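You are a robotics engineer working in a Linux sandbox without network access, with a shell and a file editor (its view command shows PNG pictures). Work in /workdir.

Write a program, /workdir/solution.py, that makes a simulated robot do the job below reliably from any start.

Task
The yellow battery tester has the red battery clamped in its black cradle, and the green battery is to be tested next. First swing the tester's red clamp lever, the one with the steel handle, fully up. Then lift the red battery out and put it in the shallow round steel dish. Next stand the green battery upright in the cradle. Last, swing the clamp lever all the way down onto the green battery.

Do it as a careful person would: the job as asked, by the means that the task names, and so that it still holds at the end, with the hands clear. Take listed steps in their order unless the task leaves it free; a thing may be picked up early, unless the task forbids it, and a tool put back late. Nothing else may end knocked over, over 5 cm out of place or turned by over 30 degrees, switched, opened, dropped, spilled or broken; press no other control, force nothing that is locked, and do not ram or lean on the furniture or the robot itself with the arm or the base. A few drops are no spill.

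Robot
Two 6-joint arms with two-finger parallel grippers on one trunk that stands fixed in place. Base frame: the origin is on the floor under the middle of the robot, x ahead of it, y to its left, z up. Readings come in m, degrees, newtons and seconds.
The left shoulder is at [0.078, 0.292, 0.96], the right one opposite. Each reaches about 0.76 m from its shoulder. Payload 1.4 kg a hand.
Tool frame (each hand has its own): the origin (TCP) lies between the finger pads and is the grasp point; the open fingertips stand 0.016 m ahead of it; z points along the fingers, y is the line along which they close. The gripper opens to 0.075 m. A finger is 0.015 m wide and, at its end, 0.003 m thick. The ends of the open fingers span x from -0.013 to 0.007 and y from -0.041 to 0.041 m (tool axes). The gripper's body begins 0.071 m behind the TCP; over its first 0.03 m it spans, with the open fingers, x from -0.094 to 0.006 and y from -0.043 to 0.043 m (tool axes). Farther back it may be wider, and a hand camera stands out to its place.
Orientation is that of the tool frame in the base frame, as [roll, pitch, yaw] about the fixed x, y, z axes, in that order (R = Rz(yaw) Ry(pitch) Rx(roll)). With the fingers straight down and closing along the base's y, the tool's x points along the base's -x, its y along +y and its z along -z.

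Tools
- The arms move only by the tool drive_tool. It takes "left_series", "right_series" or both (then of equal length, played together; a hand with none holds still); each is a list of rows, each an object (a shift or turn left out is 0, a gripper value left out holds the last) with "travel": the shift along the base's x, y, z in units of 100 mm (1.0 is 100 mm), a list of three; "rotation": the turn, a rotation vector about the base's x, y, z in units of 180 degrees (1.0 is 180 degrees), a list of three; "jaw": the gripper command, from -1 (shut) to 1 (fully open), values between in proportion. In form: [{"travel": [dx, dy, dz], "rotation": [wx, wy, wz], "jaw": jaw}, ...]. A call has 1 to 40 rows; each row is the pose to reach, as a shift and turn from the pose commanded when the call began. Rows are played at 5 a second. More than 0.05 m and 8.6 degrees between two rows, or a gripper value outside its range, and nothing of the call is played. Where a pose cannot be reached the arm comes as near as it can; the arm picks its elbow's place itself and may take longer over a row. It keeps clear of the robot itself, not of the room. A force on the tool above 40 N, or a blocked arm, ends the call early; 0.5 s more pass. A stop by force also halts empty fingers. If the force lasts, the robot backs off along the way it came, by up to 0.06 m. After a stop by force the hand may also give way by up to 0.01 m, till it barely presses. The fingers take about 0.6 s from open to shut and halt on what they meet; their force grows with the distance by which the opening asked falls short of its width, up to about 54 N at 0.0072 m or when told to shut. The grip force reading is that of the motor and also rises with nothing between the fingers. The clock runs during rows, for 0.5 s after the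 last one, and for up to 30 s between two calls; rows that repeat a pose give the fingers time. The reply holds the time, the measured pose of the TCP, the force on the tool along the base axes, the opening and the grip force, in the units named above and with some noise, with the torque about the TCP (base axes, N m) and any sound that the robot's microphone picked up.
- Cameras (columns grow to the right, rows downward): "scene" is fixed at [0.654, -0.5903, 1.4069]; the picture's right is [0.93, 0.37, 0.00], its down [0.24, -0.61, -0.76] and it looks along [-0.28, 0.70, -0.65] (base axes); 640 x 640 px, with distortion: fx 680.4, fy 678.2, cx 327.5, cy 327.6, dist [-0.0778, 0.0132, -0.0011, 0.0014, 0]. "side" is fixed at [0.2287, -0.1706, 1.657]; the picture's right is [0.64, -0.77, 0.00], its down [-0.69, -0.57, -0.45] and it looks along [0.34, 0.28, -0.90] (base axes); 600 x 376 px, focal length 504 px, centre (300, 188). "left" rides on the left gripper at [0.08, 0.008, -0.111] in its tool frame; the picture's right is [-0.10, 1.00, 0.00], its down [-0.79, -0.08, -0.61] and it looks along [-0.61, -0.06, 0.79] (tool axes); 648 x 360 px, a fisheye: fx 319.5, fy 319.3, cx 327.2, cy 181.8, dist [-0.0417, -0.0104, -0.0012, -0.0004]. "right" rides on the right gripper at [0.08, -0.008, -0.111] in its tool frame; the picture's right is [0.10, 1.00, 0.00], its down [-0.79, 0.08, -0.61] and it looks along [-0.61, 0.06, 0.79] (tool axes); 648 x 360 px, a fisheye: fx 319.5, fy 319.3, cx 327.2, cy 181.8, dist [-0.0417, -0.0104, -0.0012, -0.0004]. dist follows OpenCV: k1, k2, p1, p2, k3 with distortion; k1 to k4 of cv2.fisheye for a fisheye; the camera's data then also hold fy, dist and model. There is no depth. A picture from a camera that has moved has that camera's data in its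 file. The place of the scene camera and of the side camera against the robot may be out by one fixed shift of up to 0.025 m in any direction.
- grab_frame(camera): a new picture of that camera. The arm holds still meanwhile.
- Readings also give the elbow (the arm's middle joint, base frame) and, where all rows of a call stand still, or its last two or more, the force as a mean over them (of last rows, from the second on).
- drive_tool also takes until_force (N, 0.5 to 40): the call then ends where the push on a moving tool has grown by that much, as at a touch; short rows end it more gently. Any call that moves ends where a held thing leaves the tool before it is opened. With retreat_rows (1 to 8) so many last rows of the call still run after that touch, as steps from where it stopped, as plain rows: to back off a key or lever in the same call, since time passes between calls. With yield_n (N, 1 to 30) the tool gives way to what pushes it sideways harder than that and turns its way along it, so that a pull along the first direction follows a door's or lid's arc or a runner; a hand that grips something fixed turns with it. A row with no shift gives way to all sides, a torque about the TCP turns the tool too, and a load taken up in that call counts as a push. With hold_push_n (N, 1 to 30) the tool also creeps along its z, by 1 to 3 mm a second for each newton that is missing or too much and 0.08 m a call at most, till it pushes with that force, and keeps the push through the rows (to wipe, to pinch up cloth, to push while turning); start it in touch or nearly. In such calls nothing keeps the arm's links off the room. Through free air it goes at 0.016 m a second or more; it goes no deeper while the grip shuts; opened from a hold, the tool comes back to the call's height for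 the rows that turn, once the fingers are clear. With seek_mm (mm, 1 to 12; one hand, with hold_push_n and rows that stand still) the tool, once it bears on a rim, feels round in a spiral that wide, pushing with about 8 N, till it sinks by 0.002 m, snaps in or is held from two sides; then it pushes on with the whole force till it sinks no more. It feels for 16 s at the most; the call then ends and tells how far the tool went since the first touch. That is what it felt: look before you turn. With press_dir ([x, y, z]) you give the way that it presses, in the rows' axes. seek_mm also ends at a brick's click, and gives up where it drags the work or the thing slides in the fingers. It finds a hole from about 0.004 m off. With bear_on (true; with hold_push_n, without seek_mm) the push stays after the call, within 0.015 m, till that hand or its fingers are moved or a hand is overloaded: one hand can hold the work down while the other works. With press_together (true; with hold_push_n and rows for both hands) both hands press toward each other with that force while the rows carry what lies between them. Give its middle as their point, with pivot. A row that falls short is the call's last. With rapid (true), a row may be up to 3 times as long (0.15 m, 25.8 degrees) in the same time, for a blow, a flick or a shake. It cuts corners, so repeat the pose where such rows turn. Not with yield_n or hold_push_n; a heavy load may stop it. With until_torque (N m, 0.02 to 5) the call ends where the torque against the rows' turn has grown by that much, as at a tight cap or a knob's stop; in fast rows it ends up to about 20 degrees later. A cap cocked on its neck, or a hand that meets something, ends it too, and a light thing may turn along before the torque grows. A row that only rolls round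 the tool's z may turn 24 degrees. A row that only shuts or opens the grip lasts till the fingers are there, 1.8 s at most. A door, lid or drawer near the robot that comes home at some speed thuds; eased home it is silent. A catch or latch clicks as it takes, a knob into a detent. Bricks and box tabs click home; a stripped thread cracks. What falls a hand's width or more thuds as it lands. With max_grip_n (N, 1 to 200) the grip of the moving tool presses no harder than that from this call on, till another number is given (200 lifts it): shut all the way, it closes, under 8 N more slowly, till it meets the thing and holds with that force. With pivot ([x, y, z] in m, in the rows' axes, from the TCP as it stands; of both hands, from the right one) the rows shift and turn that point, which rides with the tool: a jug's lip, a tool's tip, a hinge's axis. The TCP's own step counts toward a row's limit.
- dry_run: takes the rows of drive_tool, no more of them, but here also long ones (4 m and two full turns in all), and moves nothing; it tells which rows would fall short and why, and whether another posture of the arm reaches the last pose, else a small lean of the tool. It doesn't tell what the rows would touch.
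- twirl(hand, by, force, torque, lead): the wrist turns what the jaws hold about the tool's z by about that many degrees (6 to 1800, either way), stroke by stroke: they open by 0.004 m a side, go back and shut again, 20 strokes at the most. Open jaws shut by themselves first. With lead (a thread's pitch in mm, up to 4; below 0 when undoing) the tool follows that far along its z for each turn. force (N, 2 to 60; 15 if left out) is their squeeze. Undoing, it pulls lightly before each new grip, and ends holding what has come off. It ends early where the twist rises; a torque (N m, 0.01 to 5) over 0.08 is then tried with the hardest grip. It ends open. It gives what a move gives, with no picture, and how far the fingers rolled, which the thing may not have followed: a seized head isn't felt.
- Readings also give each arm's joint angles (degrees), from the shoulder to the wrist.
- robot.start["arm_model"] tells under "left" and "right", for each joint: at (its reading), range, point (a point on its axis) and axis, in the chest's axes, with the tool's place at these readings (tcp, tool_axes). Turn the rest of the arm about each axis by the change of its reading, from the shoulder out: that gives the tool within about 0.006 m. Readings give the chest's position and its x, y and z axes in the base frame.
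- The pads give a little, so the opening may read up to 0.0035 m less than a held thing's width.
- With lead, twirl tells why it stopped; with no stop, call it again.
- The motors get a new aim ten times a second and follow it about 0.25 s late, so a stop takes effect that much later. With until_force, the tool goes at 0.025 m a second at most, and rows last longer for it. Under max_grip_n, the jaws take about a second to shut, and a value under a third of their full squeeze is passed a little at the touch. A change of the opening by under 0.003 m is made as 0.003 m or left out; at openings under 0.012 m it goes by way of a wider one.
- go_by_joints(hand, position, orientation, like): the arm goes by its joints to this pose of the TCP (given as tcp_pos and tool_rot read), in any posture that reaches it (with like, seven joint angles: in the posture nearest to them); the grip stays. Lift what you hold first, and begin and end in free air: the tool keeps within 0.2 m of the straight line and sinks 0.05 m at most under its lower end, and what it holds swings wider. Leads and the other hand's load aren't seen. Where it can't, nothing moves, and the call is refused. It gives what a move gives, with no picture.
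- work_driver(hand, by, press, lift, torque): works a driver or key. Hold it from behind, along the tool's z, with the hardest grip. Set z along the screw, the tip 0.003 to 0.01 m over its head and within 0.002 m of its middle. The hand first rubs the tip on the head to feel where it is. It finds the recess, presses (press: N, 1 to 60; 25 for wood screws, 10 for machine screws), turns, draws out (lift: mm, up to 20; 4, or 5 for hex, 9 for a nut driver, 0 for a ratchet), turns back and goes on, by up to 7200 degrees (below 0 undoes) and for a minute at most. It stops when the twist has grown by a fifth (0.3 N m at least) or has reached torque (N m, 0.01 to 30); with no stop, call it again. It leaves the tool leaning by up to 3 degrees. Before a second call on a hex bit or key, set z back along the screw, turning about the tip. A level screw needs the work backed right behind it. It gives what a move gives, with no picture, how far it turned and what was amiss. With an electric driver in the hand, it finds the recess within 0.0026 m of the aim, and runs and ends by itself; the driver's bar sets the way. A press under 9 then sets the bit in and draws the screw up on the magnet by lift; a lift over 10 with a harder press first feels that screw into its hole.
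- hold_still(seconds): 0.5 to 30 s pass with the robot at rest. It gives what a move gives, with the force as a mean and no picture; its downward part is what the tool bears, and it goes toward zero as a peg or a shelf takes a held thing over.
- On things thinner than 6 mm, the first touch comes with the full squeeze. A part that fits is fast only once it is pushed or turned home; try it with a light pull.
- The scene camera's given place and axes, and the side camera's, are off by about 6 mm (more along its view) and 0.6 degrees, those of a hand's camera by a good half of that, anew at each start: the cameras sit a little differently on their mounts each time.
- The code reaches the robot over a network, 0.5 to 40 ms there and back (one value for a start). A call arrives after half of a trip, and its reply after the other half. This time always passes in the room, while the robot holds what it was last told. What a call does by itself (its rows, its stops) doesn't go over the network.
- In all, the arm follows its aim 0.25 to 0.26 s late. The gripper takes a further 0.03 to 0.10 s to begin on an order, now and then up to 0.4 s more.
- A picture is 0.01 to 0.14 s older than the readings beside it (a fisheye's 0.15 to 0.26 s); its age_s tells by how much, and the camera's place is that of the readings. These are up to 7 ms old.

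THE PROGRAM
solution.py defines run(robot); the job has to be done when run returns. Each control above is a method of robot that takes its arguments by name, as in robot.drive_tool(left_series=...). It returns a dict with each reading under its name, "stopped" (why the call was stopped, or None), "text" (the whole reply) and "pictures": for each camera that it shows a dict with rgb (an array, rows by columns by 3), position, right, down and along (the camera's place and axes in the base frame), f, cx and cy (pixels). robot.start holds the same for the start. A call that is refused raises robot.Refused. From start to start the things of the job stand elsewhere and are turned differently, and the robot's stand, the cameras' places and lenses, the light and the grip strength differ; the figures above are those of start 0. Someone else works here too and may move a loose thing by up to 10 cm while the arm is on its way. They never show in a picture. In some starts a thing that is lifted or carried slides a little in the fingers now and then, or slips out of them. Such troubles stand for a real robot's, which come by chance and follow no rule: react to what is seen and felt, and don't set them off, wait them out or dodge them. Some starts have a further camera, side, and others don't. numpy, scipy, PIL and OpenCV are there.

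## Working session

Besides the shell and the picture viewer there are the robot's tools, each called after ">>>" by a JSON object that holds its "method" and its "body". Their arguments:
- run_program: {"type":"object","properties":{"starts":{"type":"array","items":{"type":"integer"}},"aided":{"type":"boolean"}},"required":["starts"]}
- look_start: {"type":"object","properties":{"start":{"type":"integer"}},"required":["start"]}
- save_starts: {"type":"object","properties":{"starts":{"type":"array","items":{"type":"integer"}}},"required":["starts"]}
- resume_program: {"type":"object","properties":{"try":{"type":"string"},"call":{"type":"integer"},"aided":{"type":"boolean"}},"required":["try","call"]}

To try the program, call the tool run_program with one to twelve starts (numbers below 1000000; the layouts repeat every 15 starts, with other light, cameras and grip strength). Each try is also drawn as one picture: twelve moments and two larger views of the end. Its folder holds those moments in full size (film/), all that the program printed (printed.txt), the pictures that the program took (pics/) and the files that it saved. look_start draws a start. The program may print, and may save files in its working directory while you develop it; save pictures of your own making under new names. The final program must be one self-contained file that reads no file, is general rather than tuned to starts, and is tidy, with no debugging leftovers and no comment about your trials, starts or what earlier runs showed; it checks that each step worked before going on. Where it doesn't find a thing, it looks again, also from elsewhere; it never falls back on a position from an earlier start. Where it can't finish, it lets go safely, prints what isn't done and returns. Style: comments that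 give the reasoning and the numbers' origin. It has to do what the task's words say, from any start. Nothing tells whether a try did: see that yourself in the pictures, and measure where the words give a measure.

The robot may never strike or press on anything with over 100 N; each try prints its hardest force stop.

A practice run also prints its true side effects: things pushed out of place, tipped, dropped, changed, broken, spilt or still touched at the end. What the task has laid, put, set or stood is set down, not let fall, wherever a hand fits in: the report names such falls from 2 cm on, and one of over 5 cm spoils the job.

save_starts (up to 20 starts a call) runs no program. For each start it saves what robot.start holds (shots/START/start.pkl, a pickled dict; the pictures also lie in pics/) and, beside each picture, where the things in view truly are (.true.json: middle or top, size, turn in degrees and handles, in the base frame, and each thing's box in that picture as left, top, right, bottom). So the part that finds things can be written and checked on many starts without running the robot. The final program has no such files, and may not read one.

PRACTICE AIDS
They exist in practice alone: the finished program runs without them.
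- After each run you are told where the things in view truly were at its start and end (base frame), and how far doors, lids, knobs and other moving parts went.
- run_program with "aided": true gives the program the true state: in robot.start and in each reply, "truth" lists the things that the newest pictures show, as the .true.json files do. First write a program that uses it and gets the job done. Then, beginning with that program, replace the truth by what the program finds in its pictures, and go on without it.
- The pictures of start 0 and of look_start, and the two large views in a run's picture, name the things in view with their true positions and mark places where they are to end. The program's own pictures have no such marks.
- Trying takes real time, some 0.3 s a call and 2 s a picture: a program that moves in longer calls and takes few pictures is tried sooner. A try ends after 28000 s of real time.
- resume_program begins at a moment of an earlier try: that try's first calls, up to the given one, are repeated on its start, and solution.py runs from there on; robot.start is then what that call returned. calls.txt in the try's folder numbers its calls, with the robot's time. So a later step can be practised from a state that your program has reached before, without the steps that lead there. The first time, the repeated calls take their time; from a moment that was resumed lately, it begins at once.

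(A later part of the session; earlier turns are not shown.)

```bash
cd /workdir; cat > summ.py <<'E'
import json,glob,pickle,sys
for s in map(int,sys.argv[1:]):
    st=pickle.load(open(f'shots/{s}/start.pkl','rb'))
    T={}
    for f in glob.glob(f'shots/{s}/pics/*.true.json'):
        for t in json.load(open(f))['things']:
            T[(t['name'],tuple(t.get('centre',t.get('top'))))]=t
    print('== start',s,list(st['pictures']),st['left_tcp_pos'],st['right_tcp_pos'],st['chest position'], st['pictures']['scene']['position'])
    for k,t in sorted(T.items()):
        t=dict(t);t.pop('box',None);n=t.pop('name')
        for a in('moves','tilt'):t.pop(a,None)
        if 'button' in n: continue
        print('  ',n.replace('battery tester','T'),*[f'{a[:3]}={b}' for a,b in t.items()])
E
python3 summ.py $(seq 0 16)
```

```text
== start 0 ['scene', 'right', 'left', 'side'] [0.2796, 0.1803, 1.0256] [0.2526, -0.1053, 1.0262] [0.0001, 0.0001, 0.9599] [ 0.654  -0.5903  1.4069]
   T cen=[0.621, 0.03, 0.826] siz=[0.15, 0.11, 0.092] yaw=-90.0 foo=[0.78, 0.872]
   T contact arm cen=[0.609, 0.074, 0.884] han=[[0.608, 0.074, 0.904]] axi=[0.0, 1.0, 0.0] piv=[0.637, 0.074, 0.874] now=1.2 shu=[0.0, 100.0]
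   T cradle top=[0.6, 0.074, 0.807] siz=[0.038, 0.038] yaw=-90.0
   steel parts dish cen=[0.511, -0.183, 0.793] siz=[0.124, 0.121, 0.027] yaw=-167.0 foo=[0.78, 0.807]
   torch battery cen=[0.6, 0.074, 0.837] siz=[0.031, 0.031, 0.06] yaw=-90.0 foo=[0.807, 0.867]
   torch battery cen=[0.601, 0.168, 0.81] siz=[0.031, 0.031, 0.06] yaw=-99.0 foo=[0.78, 0.84]
== start 1 ['scene', 'right', 'left', 'side'] [0.3198, 0.2336, 1.0264] [0.3938, -0.3028, 0.8848] [0.0002, -0.0, 0.9598] [ 0.9689 -0.238   1.3344]
   T cen=[0.521, 0.099, 0.826] siz=[0.15, 0.11, 0.092] yaw=-90.0 foo=[0.78, 0.872]
   T contact arm cen=[0.509, 0.143, 0.884] han=[[0.508, 0.143, 0.904]] axi=[0.0, 1.0, 0.0] piv=[0.537, 0.143, 0.874] now=1.2 shu=[0.0, 100.0]
   T cradle top=[0.5, 0.143, 0.807] siz=[0.038, 0.038] yaw=-90.0
   bearing packer cen=[0.67, -0.288, 0.809] siz=[0.2, 0.14, 0.059] yaw=-90.0 foo=[0.78, 0.839]
   bearing packer lever cen=[0.648, -0.343, 0.876] han=[[0.614, -0.343, 0.885]] axi=[0.0, -1.0, 0.0] piv=[0.73, -0.343, 0.855] now=-0.0 shu=[0.0, 14.0]
   bearing packer lid cen=[0.646, -0.243, 0.827] han=[[0.62, -0.243, 0.853]] axi=[0.0, 1.0, 0.0] piv=[0.69, -0.243, 0.827] now=-0.0 shu=[0.0, 100.0]
   combination spanner cen=[0.51, 0.464, 0.783] siz=[0.247, 0.036, 0.006] yaw=-90.0 foo=[0.78, 0.786]
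   dry ball bearing cen=[0.55, -0.138, 0.787] siz=[0.044, 0.044, 0.014] yaw=-90.0 foo=[0.78, 0.794]
   new spark plug cen=[0.61, 0.307, 0.829] siz=[0.02, 0.024, 0.066] yaw=-90.0 foo=[0.796, 0.862]
   old spark plug cen=[0.61, 0.397, 0.829] siz=[0.02, 0.024, 0.066] yaw=-90.0 foo=[0.796, 0.862]
   polishing pad cen=[0.65, -0.53, 0.794] cor=[[0.676, -0.556, 0.794], [0.676, -0.504, 0.794], [0.624, -0.504, 0.794], [0.624, -0.556, 0.794]] top=0.808
   sanding block cen=[0.54, -0.53, 0.797] siz=[0.06, 0.045, 0.034] yaw=-90.0 foo=[0.78, 0.814]
   steel parts dish cen=[0.368, -0.18, 0.793] siz=[0.124, 0.121, 0.027] yaw=6.0 foo=[0.78, 0.807]
   torch battery cen=[0.356, 0.291, 0.81] siz=[0.031, 0.031, 0.06] yaw=57.0 foo=[0.78, 0.84]
   torch battery cen=[0.499, 0.143, 0.837] siz=[0.031, 0.031, 0.06] yaw=-90.0 foo=[0.807, 0.867]
== start 2 ['scene', 'right', 'left', 'side'] [0.2505, 0.1033, 1.0266] [0.2755, -0.1862, 1.0262] [0.0001, 0.0001, 0.96] [ 0.7782 -0.5175  1.4366]
   T cen=[0.57, -0.083, 0.826] siz=[0.15, 0.11, 0.092] yaw=-90.0 foo=[0.78, 0.872]
   T contact arm cen=[0.559, -0.039, 0.884] han=[[0.558, -0.039, 0.904]] axi=[0.0, 1.0, 0.0] piv=[0.586, -0.039, 0.874] now=1.2 shu=[0.0, 100.0]
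   T cradle top=[0.549, -0.039, 0.807] siz=[0.038, 0.038] yaw=-90.0
   combination spanner cen=[0.56, 0.282, 0.783] siz=[0.247, 0.036, 0.006] yaw=-90.0 foo=[0.78, 0.786]
   dry ball bearing cen=[0.6, -0.32, 0.787] siz=[0.044, 0.044, 0.014] yaw=-90.0 foo=[0.78, 0.794]
   steel parts dish cen=[0.46, -0.26, 0.793] siz=[0.124, 0.121, 0.027] yaw=-90.0 foo=[0.78, 0.807]
   torch battery cen=[0.549, -0.039, 0.837] siz=[0.031, 0.031, 0.06] yaw=-90.0 foo=[0.807, 0.867]
   torch battery cen=[0.55, 0.08, 0.81] siz=[0.031, 0.031, 0.06] yaw=-90.0 foo=[0.78, 0.84]
== start 3 ['scene', 'right', 'left', 'side'] [0.2431, 0.1193, 1.0276] [0.2493, -0.1131, 1.0271] [0.0001, 0.0, 0.9599] [0.4942 0.5518 1.3274]
   T cen=[0.57, -0.033, 0.826] siz=[0.15, 0.11, 0.092] yaw=-90.0 foo=[0.78, 0.872]
   T contact arm cen=[0.559, 0.011, 0.884] han=[[0.558, 0.011, 0.904]] axi=[0.0, 1.0, 0.0] piv=[0.586, 0.011, 0.874] now=1.2 shu=[0.0, 100.0]
   T cradle top=[0.549, 0.011, 0.807] siz=[0.038, 0.038] yaw=-90.0
   dry ball bearing cen=[0.6, -0.27, 0.787] siz=[0.044, 0.044, 0.014] yaw=-90.0 foo=[0.78, 0.794]
   steel parts dish cen=[0.46, -0.21, 0.793] siz=[0.124, 0.121, 0.027] yaw=-90.0 foo=[0.78, 0.807]
   torch battery cen=[0.549, 0.011, 0.837] siz=[0.031, 0.031, 0.06] yaw=-90.0 foo=[0.807, 0.867]
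   torch battery cen=[0.55, 0.13, 0.81] siz=[0.031, 0.031, 0.06] yaw=-90.0 foo=[0.78, 0.84]
== start 4 ['scene', 'right', 'left', 'side'] [0.3176, 0.2711, 1.0263] [0.398, -0.3, 0.8843] [0.0, 0.0001, 0.96] [ 0.8144 -0.4636  1.3579]
   T cen=[0.521, 0.11, 0.826] siz=[0.15, 0.11, 0.092] yaw=-90.0 foo=[0.78, 0.872]
   T contact arm cen=[0.509, 0.154, 0.884] han=[[0.508, 0.154, 0.904]] axi=[0.0, 1.0, 0.0] piv=[0.537, 0.154, 0.874] now=1.2 shu=[0.0, 100.0]
   T cradle top=[0.5, 0.154, 0.807] siz=[0.038, 0.038] yaw=-90.0
   bearing packer cen=[0.67, -0.277, 0.809] siz=[0.2, 0.14, 0.059] yaw=-90.0 foo=[0.78, 0.839]
   bearing packer lever cen=[0.648, -0.332, 0.876] han=[[0.614, -0.332, 0.885]] axi=[0.0, -1.0, 0.0] piv=[0.73, -0.332, 0.855] now=-0.0 shu=[0.0, 14.0]
   bearing packer lid cen=[0.646, -0.232, 0.827] han=[[0.62, -0.232, 0.853]] axi=[0.0, 1.0, 0.0] piv=[0.69, -0.232, 0.827] now=-0.0 shu=[0.0, 100.0]
   combination spanner cen=[0.51, 0.475, 0.783] siz=[0.247, 0.036, 0.006] yaw=-90.0 foo=[0.78, 0.786]
   dry ball bearing cen=[0.55, -0.127, 0.787] siz=[0.044, 0.044, 0.014] yaw=-90.0 foo=[0.78, 0.794]
   new spark plug cen=[0.61, 0.318, 0.829] siz=[0.02, 0.024, 0.066] yaw=-90.0 foo=[0.796, 0.862]
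   old spark plug cen=[0.61, 0.408, 0.829] siz=[0.02, 0.024, 0.066] yaw=-90.0 foo=[0.796, 0.862]
   polishing pad cen=[0.65, -0.53, 0.794] cor=[[0.676, -0.556, 0.794], [0.676, -0.504, 0.794], [0.624, -0.504, 0.794], [0.624, -0.556, 0.794]] top=0.808
   sanding block cen=[0.54, -0.53, 0.797] siz=[0.06, 0.045, 0.034] yaw=-90.0 foo=[0.78, 0.814]
   steel parts dish cen=[0.313, -0.014, 0.793] siz=[0.124, 0.121, 0.027] yaw=157.0 foo=[0.78, 0.807]
   torch battery cen=[0.466, 0.301, 0.81] siz=[0.031, 0.031, 0.06] yaw=-177.0 foo=[0.78, 0.84]
   torch battery cen=[0.499, 0.154, 0.837] siz=[0.031, 0.031, 0.06] yaw=-90.0 foo=[0.807, 0.867]
== start 5 ['scene', 'right', 'left', 'side'] [0.2762, 0.1885, 1.0259] [0.2586, -0.0796, 1.0266] [0.0001, -0.0001, 0.9598] [0.6953 0.4644 1.4154]
   T cen=[0.571, 0.058, 0.826] siz=[0.15, 0.11, 0.092] yaw=-90.0 foo=[0.78, 0.872]
   T contact arm cen=[0.559, 0.102, 0.884] han=[[0.558, 0.102, 0.904]] axi=[0.0, 1.0, 0.0] piv=[0.587, 0.102, 0.874] now=1.1 shu=[0.0, 100.0]
   T cradle top=[0.55, 0.102, 0.807] siz=[0.038, 0.038] yaw=-90.0
   combination spanner cen=[0.56, 0.423, 0.783] siz=[0.247, 0.036, 0.006] yaw=-90.0 foo=[0.78, 0.786]
   dry ball bearing cen=[0.6, -0.179, 0.787] siz=[0.044, 0.044, 0.014] yaw=-90.0 foo=[0.78, 0.794]
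   new spark plug cen=[0.66, 0.266, 0.829] siz=[0.02, 0.024, 0.066] yaw=-90.0 foo=[0.796, 0.862]
   steel parts dish cen=[0.375, -0.169, 0.793] siz=[0.124, 0.121, 0.027] yaw=133.0 foo=[0.78, 0.807]
   torch battery cen=[0.472, 0.188, 0.81] siz=[0.031, 0.031, 0.06] yaw=32.0 foo=[0.78, 0.84]
   torch battery cen=[0.549, 0.102, 0.837] siz=[0.031, 0.031, 0.06] yaw=-90.0 foo=[0.807, 0.867]
== start 6 ['scene', 'right', 'left', 'side'] [0.2941, 0.1547, 1.0271] [0.3971, -0.3001, 0.8844] [-0.0, -0.0, 0.9599] [ 0.6046 -0.6006  1.401 ]
   T cen=[0.47, 0.074, 0.826] siz=[0.15, 0.11, 0.092] yaw=-90.0 foo=[0.78, 0.872]
   T contact arm cen=[0.459, 0.118, 0.884] han=[[0.458, 0.118, 0.904]] axi=[0.0, 1.0, 0.0] piv=[0.487, 0.118, 0.874] now=1.1 shu=[0.0, 100.0]
   T cradle top=[0.45, 0.118, 0.807] siz=[0.038, 0.038] yaw=-90.0
   bearing packer cen=[0.62, -0.313, 0.809] siz=[0.2, 0.14, 0.059] yaw=-90.0 foo=[0.78, 0.839]
   bearing packer lever cen=[0.598, -0.368, 0.876] han=[[0.564, -0.368, 0.885]] axi=[0.0, -1.0, 0.0] piv=[0.68, -0.368, 0.855] now=-0.0 shu=[0.0, 14.0]
   bearing packer lid cen=[0.596, -0.268, 0.827] han=[[0.57, -0.268, 0.853]] axi=[0.0, 1.0, 0.0] piv=[0.64, -0.268, 0.827] now=-0.0 shu=[0.0, 100.0]
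   cylinder head cen=[0.56, 0.327, 0.799] siz=[0.17, 0.126, 0.038] yaw=-90.0 foo=[0.78, 0.818]
   dry ball bearing cen=[0.5, -0.163, 0.787] siz=[0.044, 0.044, 0.014] yaw=-90.0 foo=[0.78, 0.794]
   new spark plug cen=[0.56, 0.282, 0.829] siz=[0.02, 0.024, 0.066] yaw=-90.0 foo=[0.796, 0.862]
   old spark plug cen=[0.56, 0.372, 0.829] siz=[0.02, 0.024, 0.066] yaw=-90.0 foo=[0.796, 0.862]
   polishing pad cen=[0.6, -0.58, 0.794] cor=[[0.626, -0.606, 0.794], [0.626, -0.554, 0.794], [0.574, -0.554, 0.794], [0.574, -0.606, 0.794]] top=0.808
   sanding block cen=[0.49, -0.58, 0.797] siz=[0.06, 0.045, 0.034] yaw=-90.0 foo=[0.78, 0.814]
   steel parts dish cen=[0.287, -0.153, 0.793] siz=[0.124, 0.121, 0.027] yaw=179.0 foo=[0.78, 0.807]
   torch battery cen=[0.376, 0.11, 0.81] siz=[0.031, 0.031, 0.06] yaw=9.0 foo=[0.78, 0.84]
   torch battery cen=[0.449, 0.118, 0.837] siz=[0.031, 0.031, 0.06] yaw=-90.0 foo=[0.807, 0.867]
== start 7 ['scene', 'right', 'left', 'side'] [0.2753, 0.1886, 1.0261] [0.3956, -0.2998, 0.8845] [0.0001, -0.0001, 0.96] [ 0.8211 -0.4179  1.3906]
   T cen=[0.521, -0.006, 0.826] siz=[0.15, 0.11, 0.092] yaw=-90.0 foo=[0.78, 0.872]
   T contact arm cen=[0.509, 0.038, 0.884] han=[[0.508, 0.038, 0.904]] axi=[0.0, 1.0, 0.0] piv=[0.537, 0.038, 0.874] now=1.2 shu=[0.0, 100.0]
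   T cradle top=[0.5, 0.038, 0.807] siz=[0.038, 0.038] yaw=-90.0
   bearing packer cen=[0.67, -0.393, 0.809] siz=[0.2, 0.14, 0.059] yaw=-90.0 foo=[0.78, 0.839]
   bearing packer lever cen=[0.648, -0.448, 0.876] han=[[0.614, -0.448, 0.885]] axi=[0.0, -1.0, 0.0] piv=[0.73, -0.448, 0.855] now=-0.0 shu=[0.0, 14.0]
   bearing packer lid cen=[0.646, -0.348, 0.827] han=[[0.62, -0.348, 0.853]] axi=[0.0, 1.0, 0.0] piv=[0.69, -0.348, 0.827] now=-0.0 shu=[0.0, 100.0]
   combination spanner cen=[0.51, 0.359, 0.783] siz=[0.247, 0.036, 0.006] yaw=-90.0 foo=[0.78, 0.786]
   cylinder head cen=[0.61, 0.247, 0.799] siz=[0.17, 0.126, 0.038] yaw=-90.0 foo=[0.78, 0.818]
   dry ball bearing cen=[0.55, -0.243, 0.787] siz=[0.044, 0.044, 0.014] yaw=-90.0 foo=[0.78, 0.794]
   new spark plug cen=[0.61, 0.202, 0.829] siz=[0.02, 0.024, 0.066] yaw=-90.0 foo=[0.796, 0.862]
   old spark plug cen=[0.61, 0.292, 0.829] siz=[0.02, 0.024, 0.066] yaw=-90.0 foo=[0.796, 0.862]
   sanding block cen=[0.54, -0.63, 0.797] siz=[0.06, 0.045, 0.034] yaw=-90.0 foo=[0.78, 0.814]
   steel parts dish cen=[0.366, -0.067, 0.793] siz=[0.124, 0.121, 0.027] yaw=-122.0 foo=[0.78, 0.807]
   torch battery cen=[0.46, 0.234, 0.81] siz=[0.031, 0.031, 0.06] yaw=9.0 foo=[0.78, 0.84]
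   torch battery cen=[0.5, 0.038, 0.837] siz=[0.031, 0.031, 0.06] yaw=-90.0 foo=[0.807, 0.867]
== start 8 ['scene', 'right', 'left', 'side'] [0.288, 0.1656, 1.0265] [0.2585, -0.0883, 1.027] [-0.0001, 0.0, 0.96] [ 1.0823 -0.4973  1.6039]
   T cen=[0.521, 0.048, 0.826] siz=[0.15, 0.11, 0.092] yaw=-90.0 foo=[0.78, 0.872]
   T contact arm cen=[0.509, 0.092, 0.884] han=[[0.508, 0.092, 0.904]] axi=[0.0, 1.0, 0.0] piv=[0.537, 0.092, 0.874] now=1.2 shu=[0.0, 100.0]
   T cradle top=[0.5, 0.092, 0.807] siz=[0.038, 0.038] yaw=-90.0
   combination spanner cen=[0.51, 0.412, 0.783] siz=[0.247, 0.036, 0.006] yaw=-90.0 foo=[0.78, 0.786]
   cylinder head cen=[0.61, 0.3, 0.799] siz=[0.17, 0.126, 0.038] yaw=-90.0 foo=[0.78, 0.818]
   dry ball bearing cen=[0.55, -0.19, 0.787] siz=[0.044, 0.044, 0.014] yaw=-90.0 foo=[0.78, 0.794]
   new spark plug cen=[0.61, 0.255, 0.829] siz=[0.02, 0.024, 0.066] yaw=-90.0 foo=[0.796, 0.862]
   old spark plug cen=[0.61, 0.345, 0.829] siz=[0.02, 0.024, 0.066] yaw=-90.0 foo=[0.796, 0.862]
   steel parts dish cen=[0.348, -0.19, 0.793] siz=[0.124, 0.121, 0.027] yaw=23.0 foo=[0.78, 0.807]
   torch battery cen=[0.427, 0.165, 0.81] siz=[0.031, 0.031, 0.06] yaw=105.0 foo=[0.78, 0.84]
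   torch battery cen=[0.499, 0.092, 0.837] siz=[0.031, 0.031, 0.06] yaw=-90.0 foo=[0.807, 0.867]
== start 9 ['scene', 'right', 'left', 'side'] [0.2711, 0.1949, 1.026] [0.3993, -0.3023, 0.8847] [-0.0001, -0.0002, 0.9602] [ 0.956  -0.3716  1.3874]
   T cen=[0.57, 0.117, 0.826] siz=[0.15, 0.11, 0.092] yaw=-90.0 foo=[0.78, 0.872]
   T contact arm cen=[0.559, 0.161, 0.884] han=[[0.558, 0.161, 0.904]] axi=[0.0, 1.0, 0.0] piv=[0.586, 0.161, 0.874] now=1.2 shu=[0.0, 100.0]
   T cradle top=[0.549, 0.161, 0.807] siz=[0.038, 0.038] yaw=-90.0
   bearing packer cen=[0.72, -0.27, 0.809] siz=[0.2, 0.14, 0.059] yaw=-90.0 foo=[0.78, 0.839]
   bearing packer lever cen=[0.698, -0.325, 0.876] han=[[0.664, -0.325, 0.885]] axi=[0.0, -1.0, 0.0] piv=[0.78, -0.325, 0.855] now=-0.0 shu=[0.0, 14.0]
   bearing packer lid cen=[0.696, -0.225, 0.827] han=[[0.67, -0.225, 0.853]] axi=[0.0, 1.0, 0.0] piv=[0.74, -0.225, 0.827] now=-0.0 shu=[0.0, 100.0]
   dry ball bearing cen=[0.6, -0.12, 0.787] siz=[0.044, 0.044, 0.014] yaw=-90.0 foo=[0.78, 0.794]
   polishing pad cen=[0.7, -0.48, 0.794] cor=[[0.726, -0.506, 0.794], [0.726, -0.454, 0.794], [0.674, -0.454, 0.794], [0.674, -0.506, 0.794]] top=0.808
   sanding block cen=[0.59, -0.48, 0.797] siz=[0.06, 0.045, 0.034] yaw=-90.0 foo=[0.78, 0.814]
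   scouring pad cen=[0.65, -0.59, 0.795] cor=[[0.674, -0.626, 0.801], [0.674, -0.554, 0.799], [0.626, -0.554, 0.801], [0.626, -0.626, 0.799]] top=0.81
   steel parts dish cen=[0.46, -0.06, 0.793] siz=[0.124, 0.121, 0.027] yaw=-90.0 foo=[0.78, 0.807]
   torch battery cen=[0.549, 0.161, 0.837] siz=[0.031, 0.031, 0.06] yaw=-90.0 foo=[0.807, 0.867]
   torch battery cen=[0.55, 0.28, 0.81] siz=[0.031, 0.031, 0.06] yaw=-90.0 foo=[0.78, 0.84]
== start 10 ['scene', 'right', 'left', 'side'] [0.2859, 0.2704, 1.0257] [0.3979, -0.3014, 0.8844] [-0.0001, 0.0, 0.96] [ 0.9562 -0.2575  1.3584]
   T cen=[0.521, 0.134, 0.826] siz=[0.15, 0.11, 0.092] yaw=-90.0 foo=[0.78, 0.872]
   T contact arm cen=[0.509, 0.178, 0.884] han=[[0.508, 0.178, 0.904]] axi=[0.0, 1.0, 0.0] piv=[0.537, 0.178, 0.874] now=1.1 shu=[0.0, 100.0]
   T cradle top=[0.5, 0.178, 0.807] siz=[0.038, 0.038] yaw=-90.0
   bearing packer cen=[0.67, -0.253, 0.809] siz=[0.2, 0.14, 0.059] yaw=-90.0 foo=[0.78, 0.839]
   bearing packer lever cen=[0.648, -0.308, 0.876] han=[[0.614, -0.308, 0.885]] axi=[0.0, -1.0, 0.0] piv=[0.73, -0.308, 0.855] now=-0.0 shu=[0.0, 14.0]
   bearing packer lid cen=[0.646, -0.208, 0.827] han=[[0.62, -0.208, 0.853]] axi=[0.0, 1.0, 0.0] piv=[0.69, -0.208, 0.827] now=-0.0 shu=[0.0, 100.0]
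   combination spanner cen=[0.51, 0.499, 0.783] siz=[0.247, 0.036, 0.006] yaw=-90.0 foo=[0.78, 0.786]
   dry ball bearing cen=[0.55, -0.103, 0.787] siz=[0.044, 0.044, 0.014] yaw=-90.0 foo=[0.78, 0.794]
   new spark plug cen=[0.61, 0.342, 0.829] siz=[0.02, 0.024, 0.066] yaw=-90.0 foo=[0.796, 0.862]
   polishing pad cen=[0.65, -0.53, 0.794] cor=[[0.676, -0.556, 0.794], [0.676, -0.504, 0.794], [0.624, -0.504, 0.794], [0.624, -0.556, 0.794]] top=0.808
   sanding block cen=[0.54, -0.53, 0.797] siz=[0.06, 0.045, 0.034] yaw=-90.0 foo=[0.78, 0.814]
   scouring pad cen=[0.6, -0.64, 0.795] cor=[[0.624, -0.676, 0.801], [0.624, -0.604, 0.799], [0.576, -0.604, 0.801], [0.576, -0.676, 0.799]] top=0.81
   steel parts dish cen=[0.294, -0.092, 0.793] siz=[0.124, 0.121, 0.027] yaw=12.0 foo=[0.78, 0.807]
   torch battery cen=[0.47, 0.325, 0.81] siz=[0.031, 0.031, 0.06] yaw=-173.0 foo=[0.78, 0.84]
   torch battery cen=[0.499, 0.178, 0.837] siz=[0.031, 0.031, 0.06] yaw=-90.0 foo=[0.807, 0.867]
== start 11 ['scene', 'right', 'left', 'side'] [0.2797, 0.1794, 1.0262] [0.2637, -0.0722, 1.0252] [0.0002, 0.0001, 0.9601] [ 0.2003 -0.6193  1.3143]
   T cen=[0.52, 0.017, 0.826] siz=[0.15, 0.11, 0.092] yaw=-90.0 foo=[0.78, 0.872]
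   T contact arm cen=[0.509, 0.061, 0.884] han=[[0.508, 0.061, 0.904]] axi=[0.0, 1.0, 0.0] piv=[0.536, 0.061, 0.874] now=1.2 shu=[0.0, 100.0]
   T cradle top=[0.499, 0.061, 0.807] siz=[0.038, 0.038] yaw=-90.0
   combination spanner cen=[0.51, 0.382, 0.783] siz=[0.247, 0.036, 0.006] yaw=-90.0 foo=[0.78, 0.786]
   cylinder head cen=[0.61, 0.27, 0.799] siz=[0.17, 0.126, 0.038] yaw=-90.0 foo=[0.78, 0.818]
   dry ball bearing cen=[0.55, -0.22, 0.787] siz=[0.044, 0.044, 0.014] yaw=-90.0 foo=[0.78, 0.794]
   new spark plug cen=[0.61, 0.225, 0.829] siz=[0.02, 0.024, 0.066] yaw=-90.0 foo=[0.796, 0.862]
   old spark plug cen=[0.61, 0.315, 0.829] siz=[0.02, 0.024, 0.066] yaw=-90.0 foo=[0.796, 0.862]
   steel parts dish cen=[0.41, -0.16, 0.793] siz=[0.124, 0.121, 0.027] yaw=-90.0 foo=[0.78, 0.807]
   torch battery cen=[0.499, 0.061, 0.837] siz=[0.031, 0.031, 0.06] yaw=-90.0 foo=[0.807, 0.867]
   torch battery cen=[0.5, 0.18, 0.81] siz=[0.031, 0.031, 0.06] yaw=-90.0 foo=[0.78, 0.84]
== start 12 ['scene', 'right', 'left', 'side'] [0.2949, 0.1583, 1.0266] [0.3983, -0.3025, 0.8845] [0.0, -0.0002, 0.9601] [0.477  0.8517 1.6842]
   T cen=[0.521, 0.051, 0.826] siz=[0.15, 0.11, 0.092] yaw=-90.0 foo=[0.78, 0.872]
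   T contact arm cen=[0.509, 0.095, 0.884] han=[[0.508, 0.095, 0.904]] axi=[0.0, 1.0, 0.0] piv=[0.537, 0.095, 0.874] now=1.2 shu=[0.0, 100.0]
   T cradle top=[0.5, 0.095, 0.807] siz=[0.038, 0.038] yaw=-90.0
   bearing packer cen=[0.67, -0.336, 0.809] siz=[0.2, 0.14, 0.059] yaw=-90.0 foo=[0.78, 0.839]
   bearing packer lever cen=[0.648, -0.391, 0.876] han=[[0.614, -0.391, 0.885]] axi=[0.0, -1.0, 0.0] piv=[0.73, -0.391, 0.855] now=-0.0 shu=[0.0, 14.0]
   bearing packer lid cen=[0.646, -0.291, 0.827] han=[[0.62, -0.291, 0.853]] axi=[0.0, 1.0, 0.0] piv=[0.69, -0.291, 0.827] now=-0.0 shu=[0.0, 100.0]
   combination spanner cen=[0.51, 0.416, 0.783] siz=[0.247, 0.036, 0.006] yaw=-90.0 foo=[0.78, 0.786]
   cylinder head cen=[0.61, 0.304, 0.799] siz=[0.17, 0.126, 0.038] yaw=-90.0 foo=[0.78, 0.818]
   dry ball bearing cen=[0.55, -0.186, 0.787] siz=[0.044, 0.044, 0.014] yaw=-90.0 foo=[0.78, 0.794]
   new spark plug cen=[0.61, 0.259, 0.829] siz=[0.02, 0.024, 0.066] yaw=-90.0 foo=[0.796, 0.862]
   polishing pad cen=[0.65, -0.58, 0.794] cor=[[0.676, -0.606, 0.794], [0.676, -0.554, 0.794], [0.624, -0.554, 0.794], [0.624, -0.606, 0.794]] top=0.808
   sanding block cen=[0.54, -0.58, 0.797] siz=[0.06, 0.045, 0.034] yaw=-90.0 foo=[0.78, 0.814]
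   steel parts dish cen=[0.409, -0.262, 0.793] siz=[0.124, 0.121, 0.027] yaw=24.0 foo=[0.78, 0.807]
   torch battery cen=[0.471, 0.244, 0.81] siz=[0.031, 0.031, 0.06] yaw=63.0 foo=[0.78, 0.84]
   torch battery cen=[0.499, 0.095, 0.837] siz=[0.031, 0.031, 0.06] yaw=-90.0 foo=[0.807, 0.867]
== start 13 ['scene', 'right', 'left', 'side'] [0.2961, 0.1554, 1.027] [0.259, -0.0839, 1.027] [-0.0, -0.0, 0.9599] [ 0.424  -0.5148  1.4274]
   T cen=[0.62, 0.067, 0.826] siz=[0.15, 0.11, 0.092] yaw=-90.0 foo=[0.78, 0.872]
   T contact arm cen=[0.609, 0.111, 0.884] han=[[0.608, 0.111, 0.904]] axi=[0.0, 1.0, 0.0] piv=[0.636, 0.111, 0.874] now=1.2 shu=[0.0, 100.0]
   T cradle top=[0.599, 0.111, 0.807] siz=[0.038, 0.038] yaw=-90.0
   steel parts dish cen=[0.51, -0.11, 0.793] siz=[0.124, 0.121, 0.027] yaw=-90.0 foo=[0.78, 0.807]
   torch battery cen=[0.599, 0.111, 0.837] siz=[0.031, 0.031, 0.06] yaw=-90.0 foo=[0.807, 0.867]
   torch battery cen=[0.6, 0.23, 0.81] siz=[0.031, 0.031, 0.06] yaw=-90.0 foo=[0.78, 0.84]
== start 14 ['scene', 'right', 'left', 'side'] [0.3025, 0.1431, 1.0268] [0.2577, -0.0906, 1.0263] [-0.0, -0.0, 0.9599] [ 0.9256 -0.3842  1.3707]
   T cen=[0.62, 0.017, 0.826] siz=[0.15, 0.11, 0.092] yaw=-90.0 foo=[0.78, 0.872]
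   T contact arm cen=[0.609, 0.061, 0.884] han=[[0.608, 0.061, 0.904]] axi=[0.0, 1.0, 0.0] piv=[0.636, 0.061, 0.874] now=1.2 shu=[0.0, 100.0]
   T cradle top=[0.599, 0.061, 0.807] siz=[0.038, 0.038] yaw=-90.0
   steel parts dish cen=[0.51, -0.16, 0.793] siz=[0.124, 0.121, 0.027] yaw=-90.0 foo=[0.78, 0.807]
   torch battery cen=[0.599, 0.061, 0.837] siz=[0.031, 0.031, 0.06] yaw=-90.0 foo=[0.807, 0.867]
   torch battery cen=[0.6, 0.18, 0.81] siz=[0.031, 0.031, 0.06] yaw=-90.0 foo=[0.78, 0.84]
== start 15 ['scene', 'right', 'left', 'side'] [0.2746, 0.186, 1.0257] [0.2586, -0.0896, 1.0265] [-0.0, -0.0, 0.96] [ 0.6033 -0.4622  1.5495]
   T cen=[0.621, 0.03, 0.826] siz=[0.15, 0.11, 0.092] yaw=-90.0 foo=[0.78, 0.872]
   T contact arm cen=[0.609, 0.074, 0.884] han=[[0.608, 0.074, 0.904]] axi=[0.0, 1.0, 0.0] piv=[0.637, 0.074, 0.874] now=1.2 shu=[0.0, 100.0]
   T cradle top=[0.6, 0.074, 0.807] siz=[0.038, 0.038] yaw=-90.0
   steel parts dish cen=[0.511, -0.183, 0.793] siz=[0.124, 0.121, 0.027] yaw=-167.0 foo=[0.78, 0.807]
   torch battery cen=[0.6, 0.074, 0.837] siz=[0.031, 0.031, 0.06] yaw=-90.0 foo=[0.807, 0.867]
   torch battery cen=[0.601, 0.168, 0.81] siz=[0.031, 0.031, 0.06] yaw=-99.0 foo=[0.78, 0.84]
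== start 16 ['scene', 'right', 'left', 'side'] [0.2772, 0.1854, 1.0259] [0.3943, -0.301, 0.8848] [-0.0001, -0.0002, 0.96] [ 0.3086 -0.7675  1.771 ]
   T cen=[0.521, 0.099, 0.826] siz=[0.15, 0.11, 0.092] yaw=-90.0 foo=[0.78, 0.872]
   T contact arm cen=[0.509, 0.143, 0.884] han=[[0.508, 0.143, 0.904]] axi=[0.0, 1.0, 0.0] piv=[0.537, 0.143, 0.874] now=1.2 shu=[0.0, 100.0]
   T cradle top=[0.5, 0.143, 0.807] siz=[0.038, 0.038] yaw=-90.0
   bearing packer cen=[0.67, -0.288, 0.809] siz=[0.2, 0.14, 0.059] yaw=-90.0 foo=[0.78, 0.839]
   bearing packer lever cen=[0.648, -0.343, 0.876] han=[[0.614, -0.343, 0.885]] axi=[0.0, -1.0, 0.0] piv=[0.73, -0.343, 0.855] now=-0.0 shu=[0.0, 14.0]
   bearing packer lid cen=[0.646, -0.243, 0.827] han=[[0.62, -0.243, 0.853]] axi=[0.0, 1.0, 0.0] piv=[0.69, -0.243, 0.827] now=-0.0 shu=[0.0, 100.0]
   combination spanner cen=[0.51, 0.464, 0.783] siz=[0.247, 0.036, 0.006] yaw=-90.0 foo=[0.78, 0.786]
   dry ball bearing cen=[0.55, -0.138, 0.787] siz=[0.044, 0.044, 0.014] yaw=-90.0 foo=[0.78, 0.794]
   new spark plug cen=[0.61, 0.307, 0.829] siz=[0.02, 0.024, 0.066] yaw=-90.0 foo=[0.796, 0.862]
   polishing pad cen=[0.65, -0.53, 0.794] cor=[[0.676, -0.556, 0.794], [0.676, -0.504, 0.794], [0.624, -0.504, 0.794], [0.624, -0.556, 0.794]] top=0.808
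   sanding block cen=[0.54, -0.53, 0.797] siz=[0.06, 0.045, 0.034] yaw=-90.0 foo=[0.78, 0.814]
   scouring pad cen=[0.6, -0.64, 0.795] cor=[[0.624, -0.676, 0.801], [0.624, -0.604, 0.799], [0.576, -0.604, 0.801], [0.576, -0.676, 0.799]] top=0.81
   steel parts dish cen=[0.368, -0.18, 0.793] siz=[0.124, 0.121, 0.027] yaw=6.0 foo=[0.78, 0.807]
   torch battery cen=[0.356, 0.291, 0.81] siz=[0.031, 0.031, 0.06] yaw=57.0 foo=[0.78, 0.84]
   torch battery cen=[0.499, 0.143, 0.837] siz=[0.031, 0.031, 0.06] yaw=-90.0 foo=[0.807, 0.867]
```

```bash
cd /workdir; mkdir -p v; python3 -c "
import cv2,numpy as np
ims=[cv2.resize(cv2.imread(f'shots/{s}/pics/000_scene.png'),(480,480),interpolation=cv2.INTER_AREA) for s in range(16)]
for i,im in enumerate(ims): cv2.putText(im,str(i),(5,25),0,0.9,(0,255,255),2)
cv2.imwrite('v/a.png',np.vstack([np.hstack(ims[i:i+4]) for i in (0,4)]))
cv2.imwrite('v/b.png',np.vstack([np.hstack(ims[i:i+4]) for i in (8,12)]))
"
```

```text
(no output)
```

View /workdir/v/a.png

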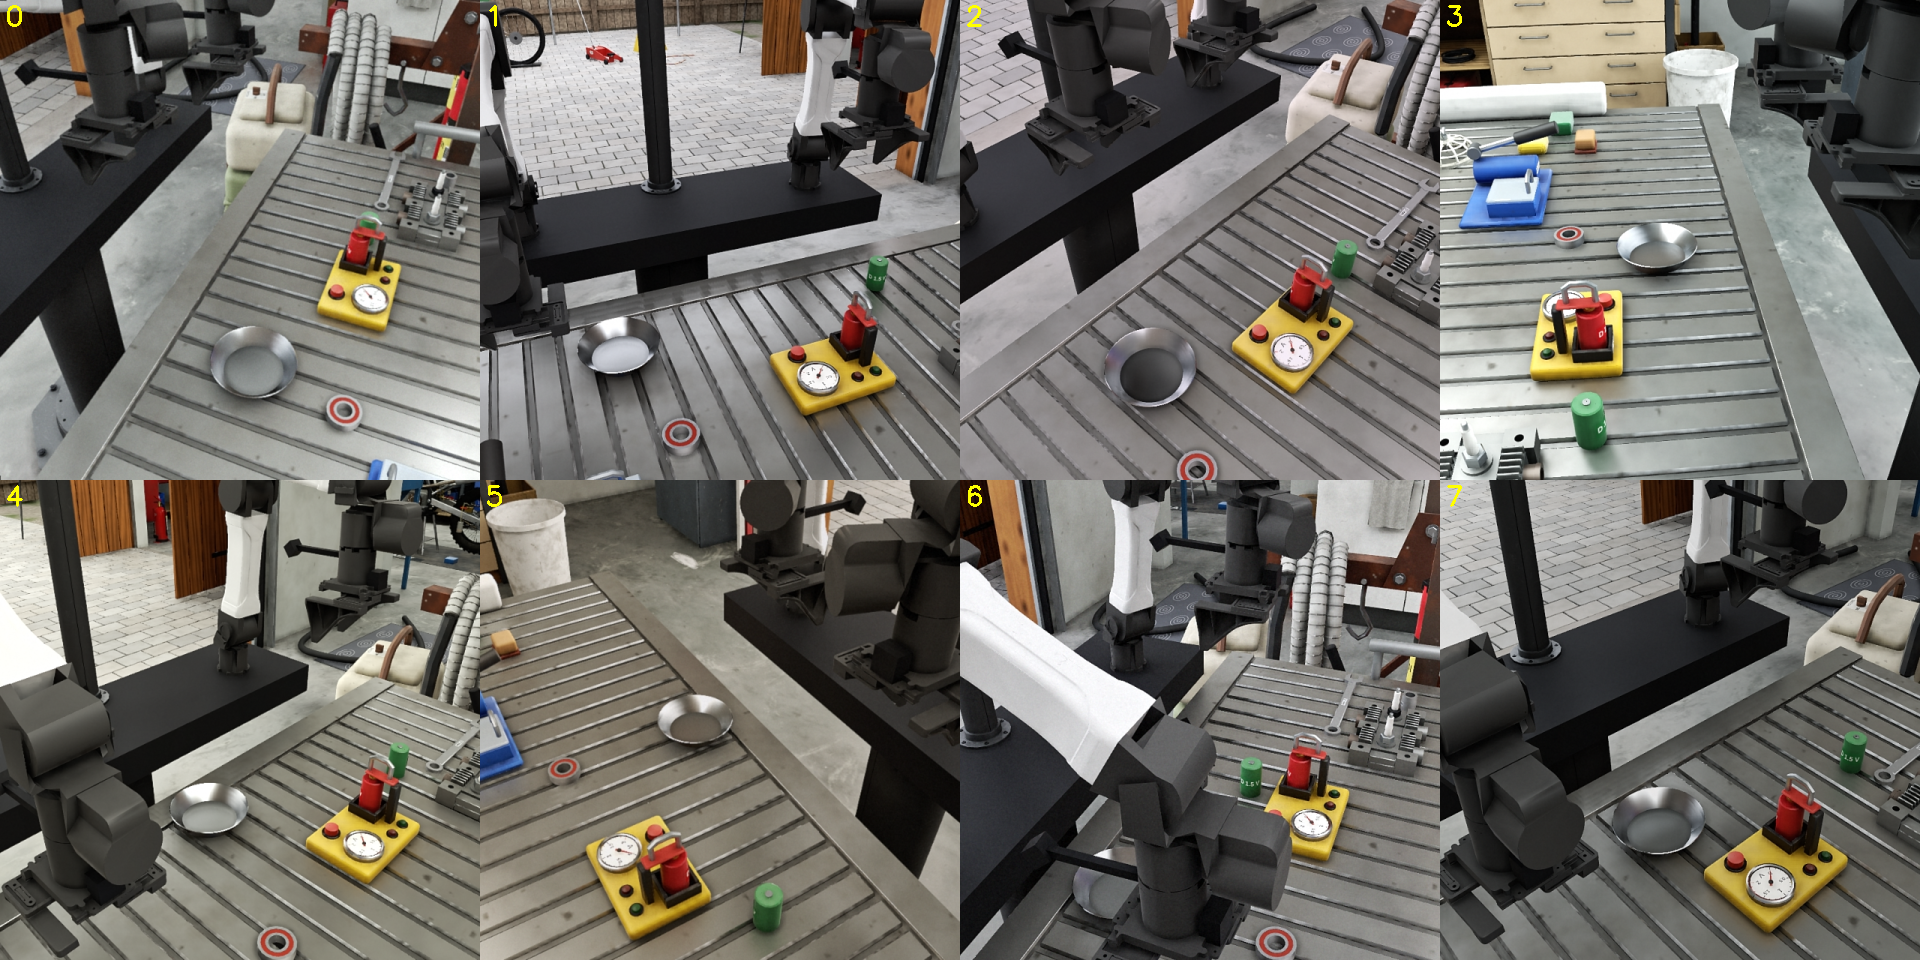

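View /workdir/v/b.png

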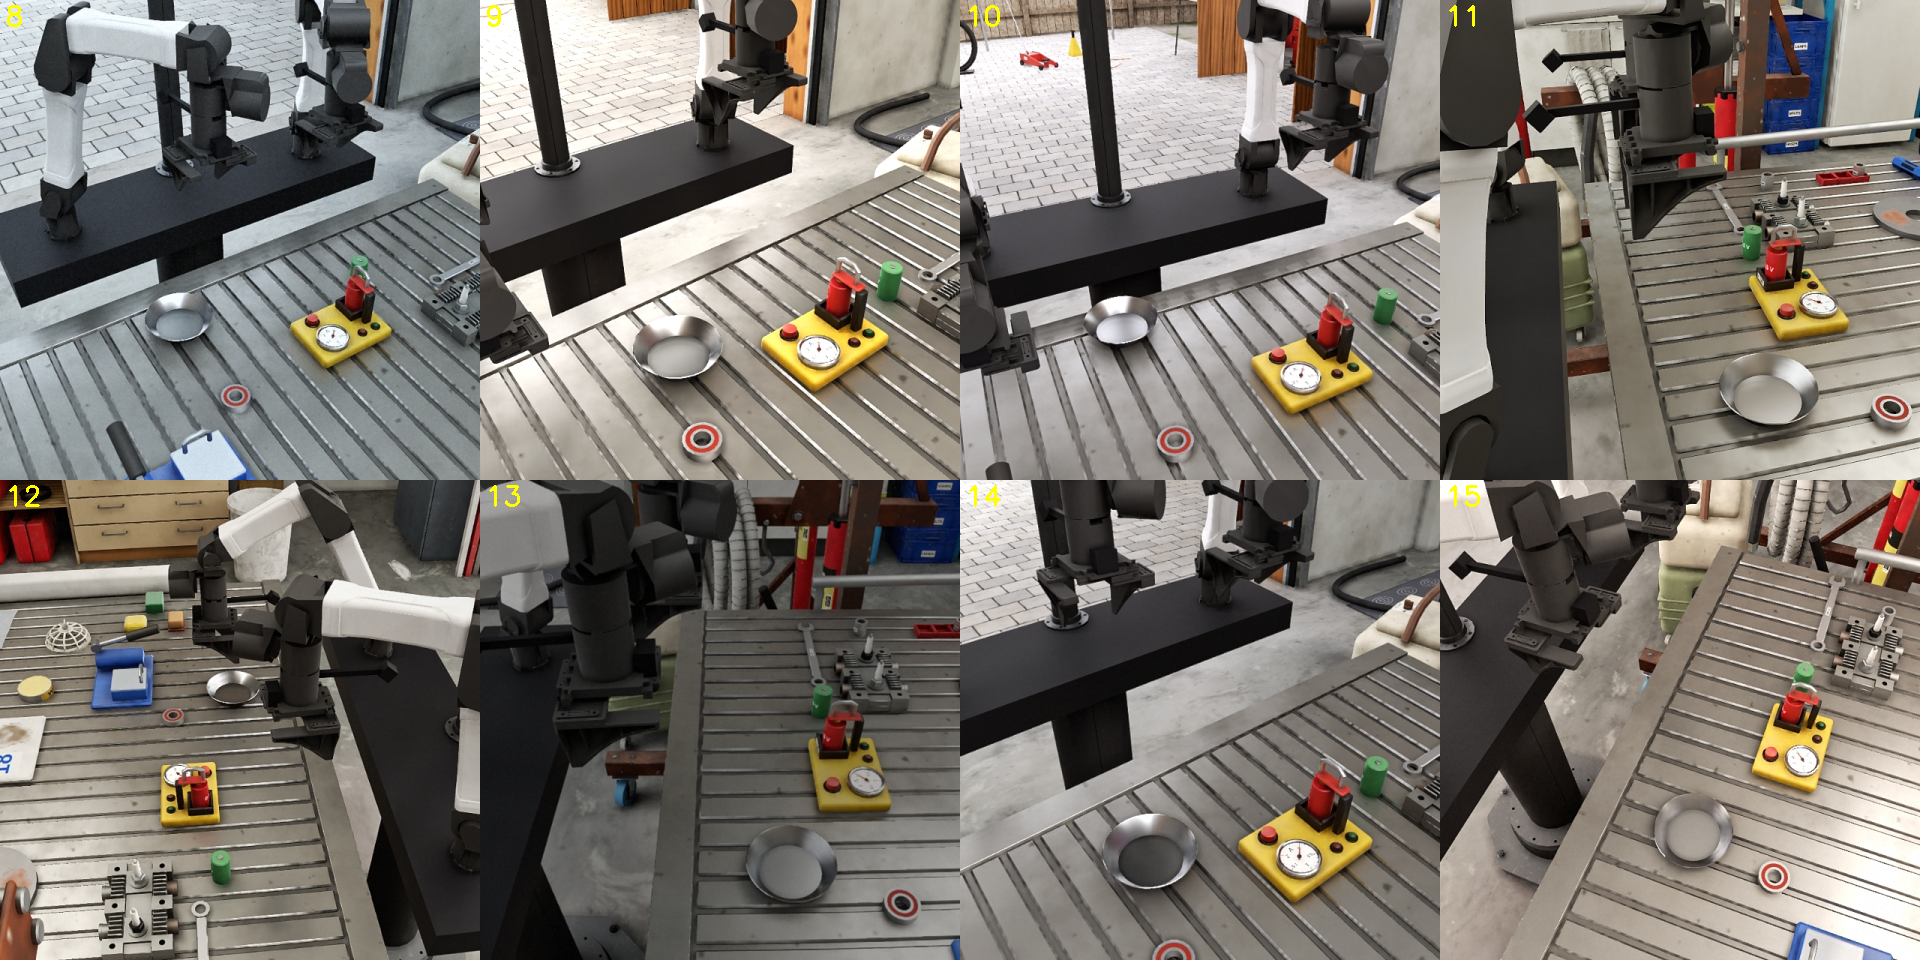

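```bash
cd /workdir; cat > zoom.py <<'E'
import cv2,numpy as np,json
ims=[]
for s in [1,2,3,5,11,13,14,9]:
    im=cv2.imread(f'shots/{s}/pics/000_scene.png')
    t=[t for t in json.load(open(f'shots/{s}/pics/000_scene.true.json'))['things'] if t['name']=='battery tester contact arm'][0]
    b=t['box'];cx=(b[0]+b[2])//2;cy=(b[1]+b[3])//2+35
    ims.append(cv2.resize(im[cy-80:cy+80,cx-80:cx+80],(480,480),interpolation=cv2.INTER_CUBIC))
cv2.imwrite('v/a.png',np.vstack([np.hstack(ims[i:i+4]) for i in (0,4)]))
E
python3 zoom.py; python3 -c "
import cv2,numpy as np
ims=[cv2.imread(f'shots/{s}/pics/000_left.png') for s in (1,2,3,4,6,13)]
cv2.imwrite('v/b.png',np.vstack([np.hstack(ims[i:i+3]) for i in (0,3)]))
"
```

```text
(no output)
```

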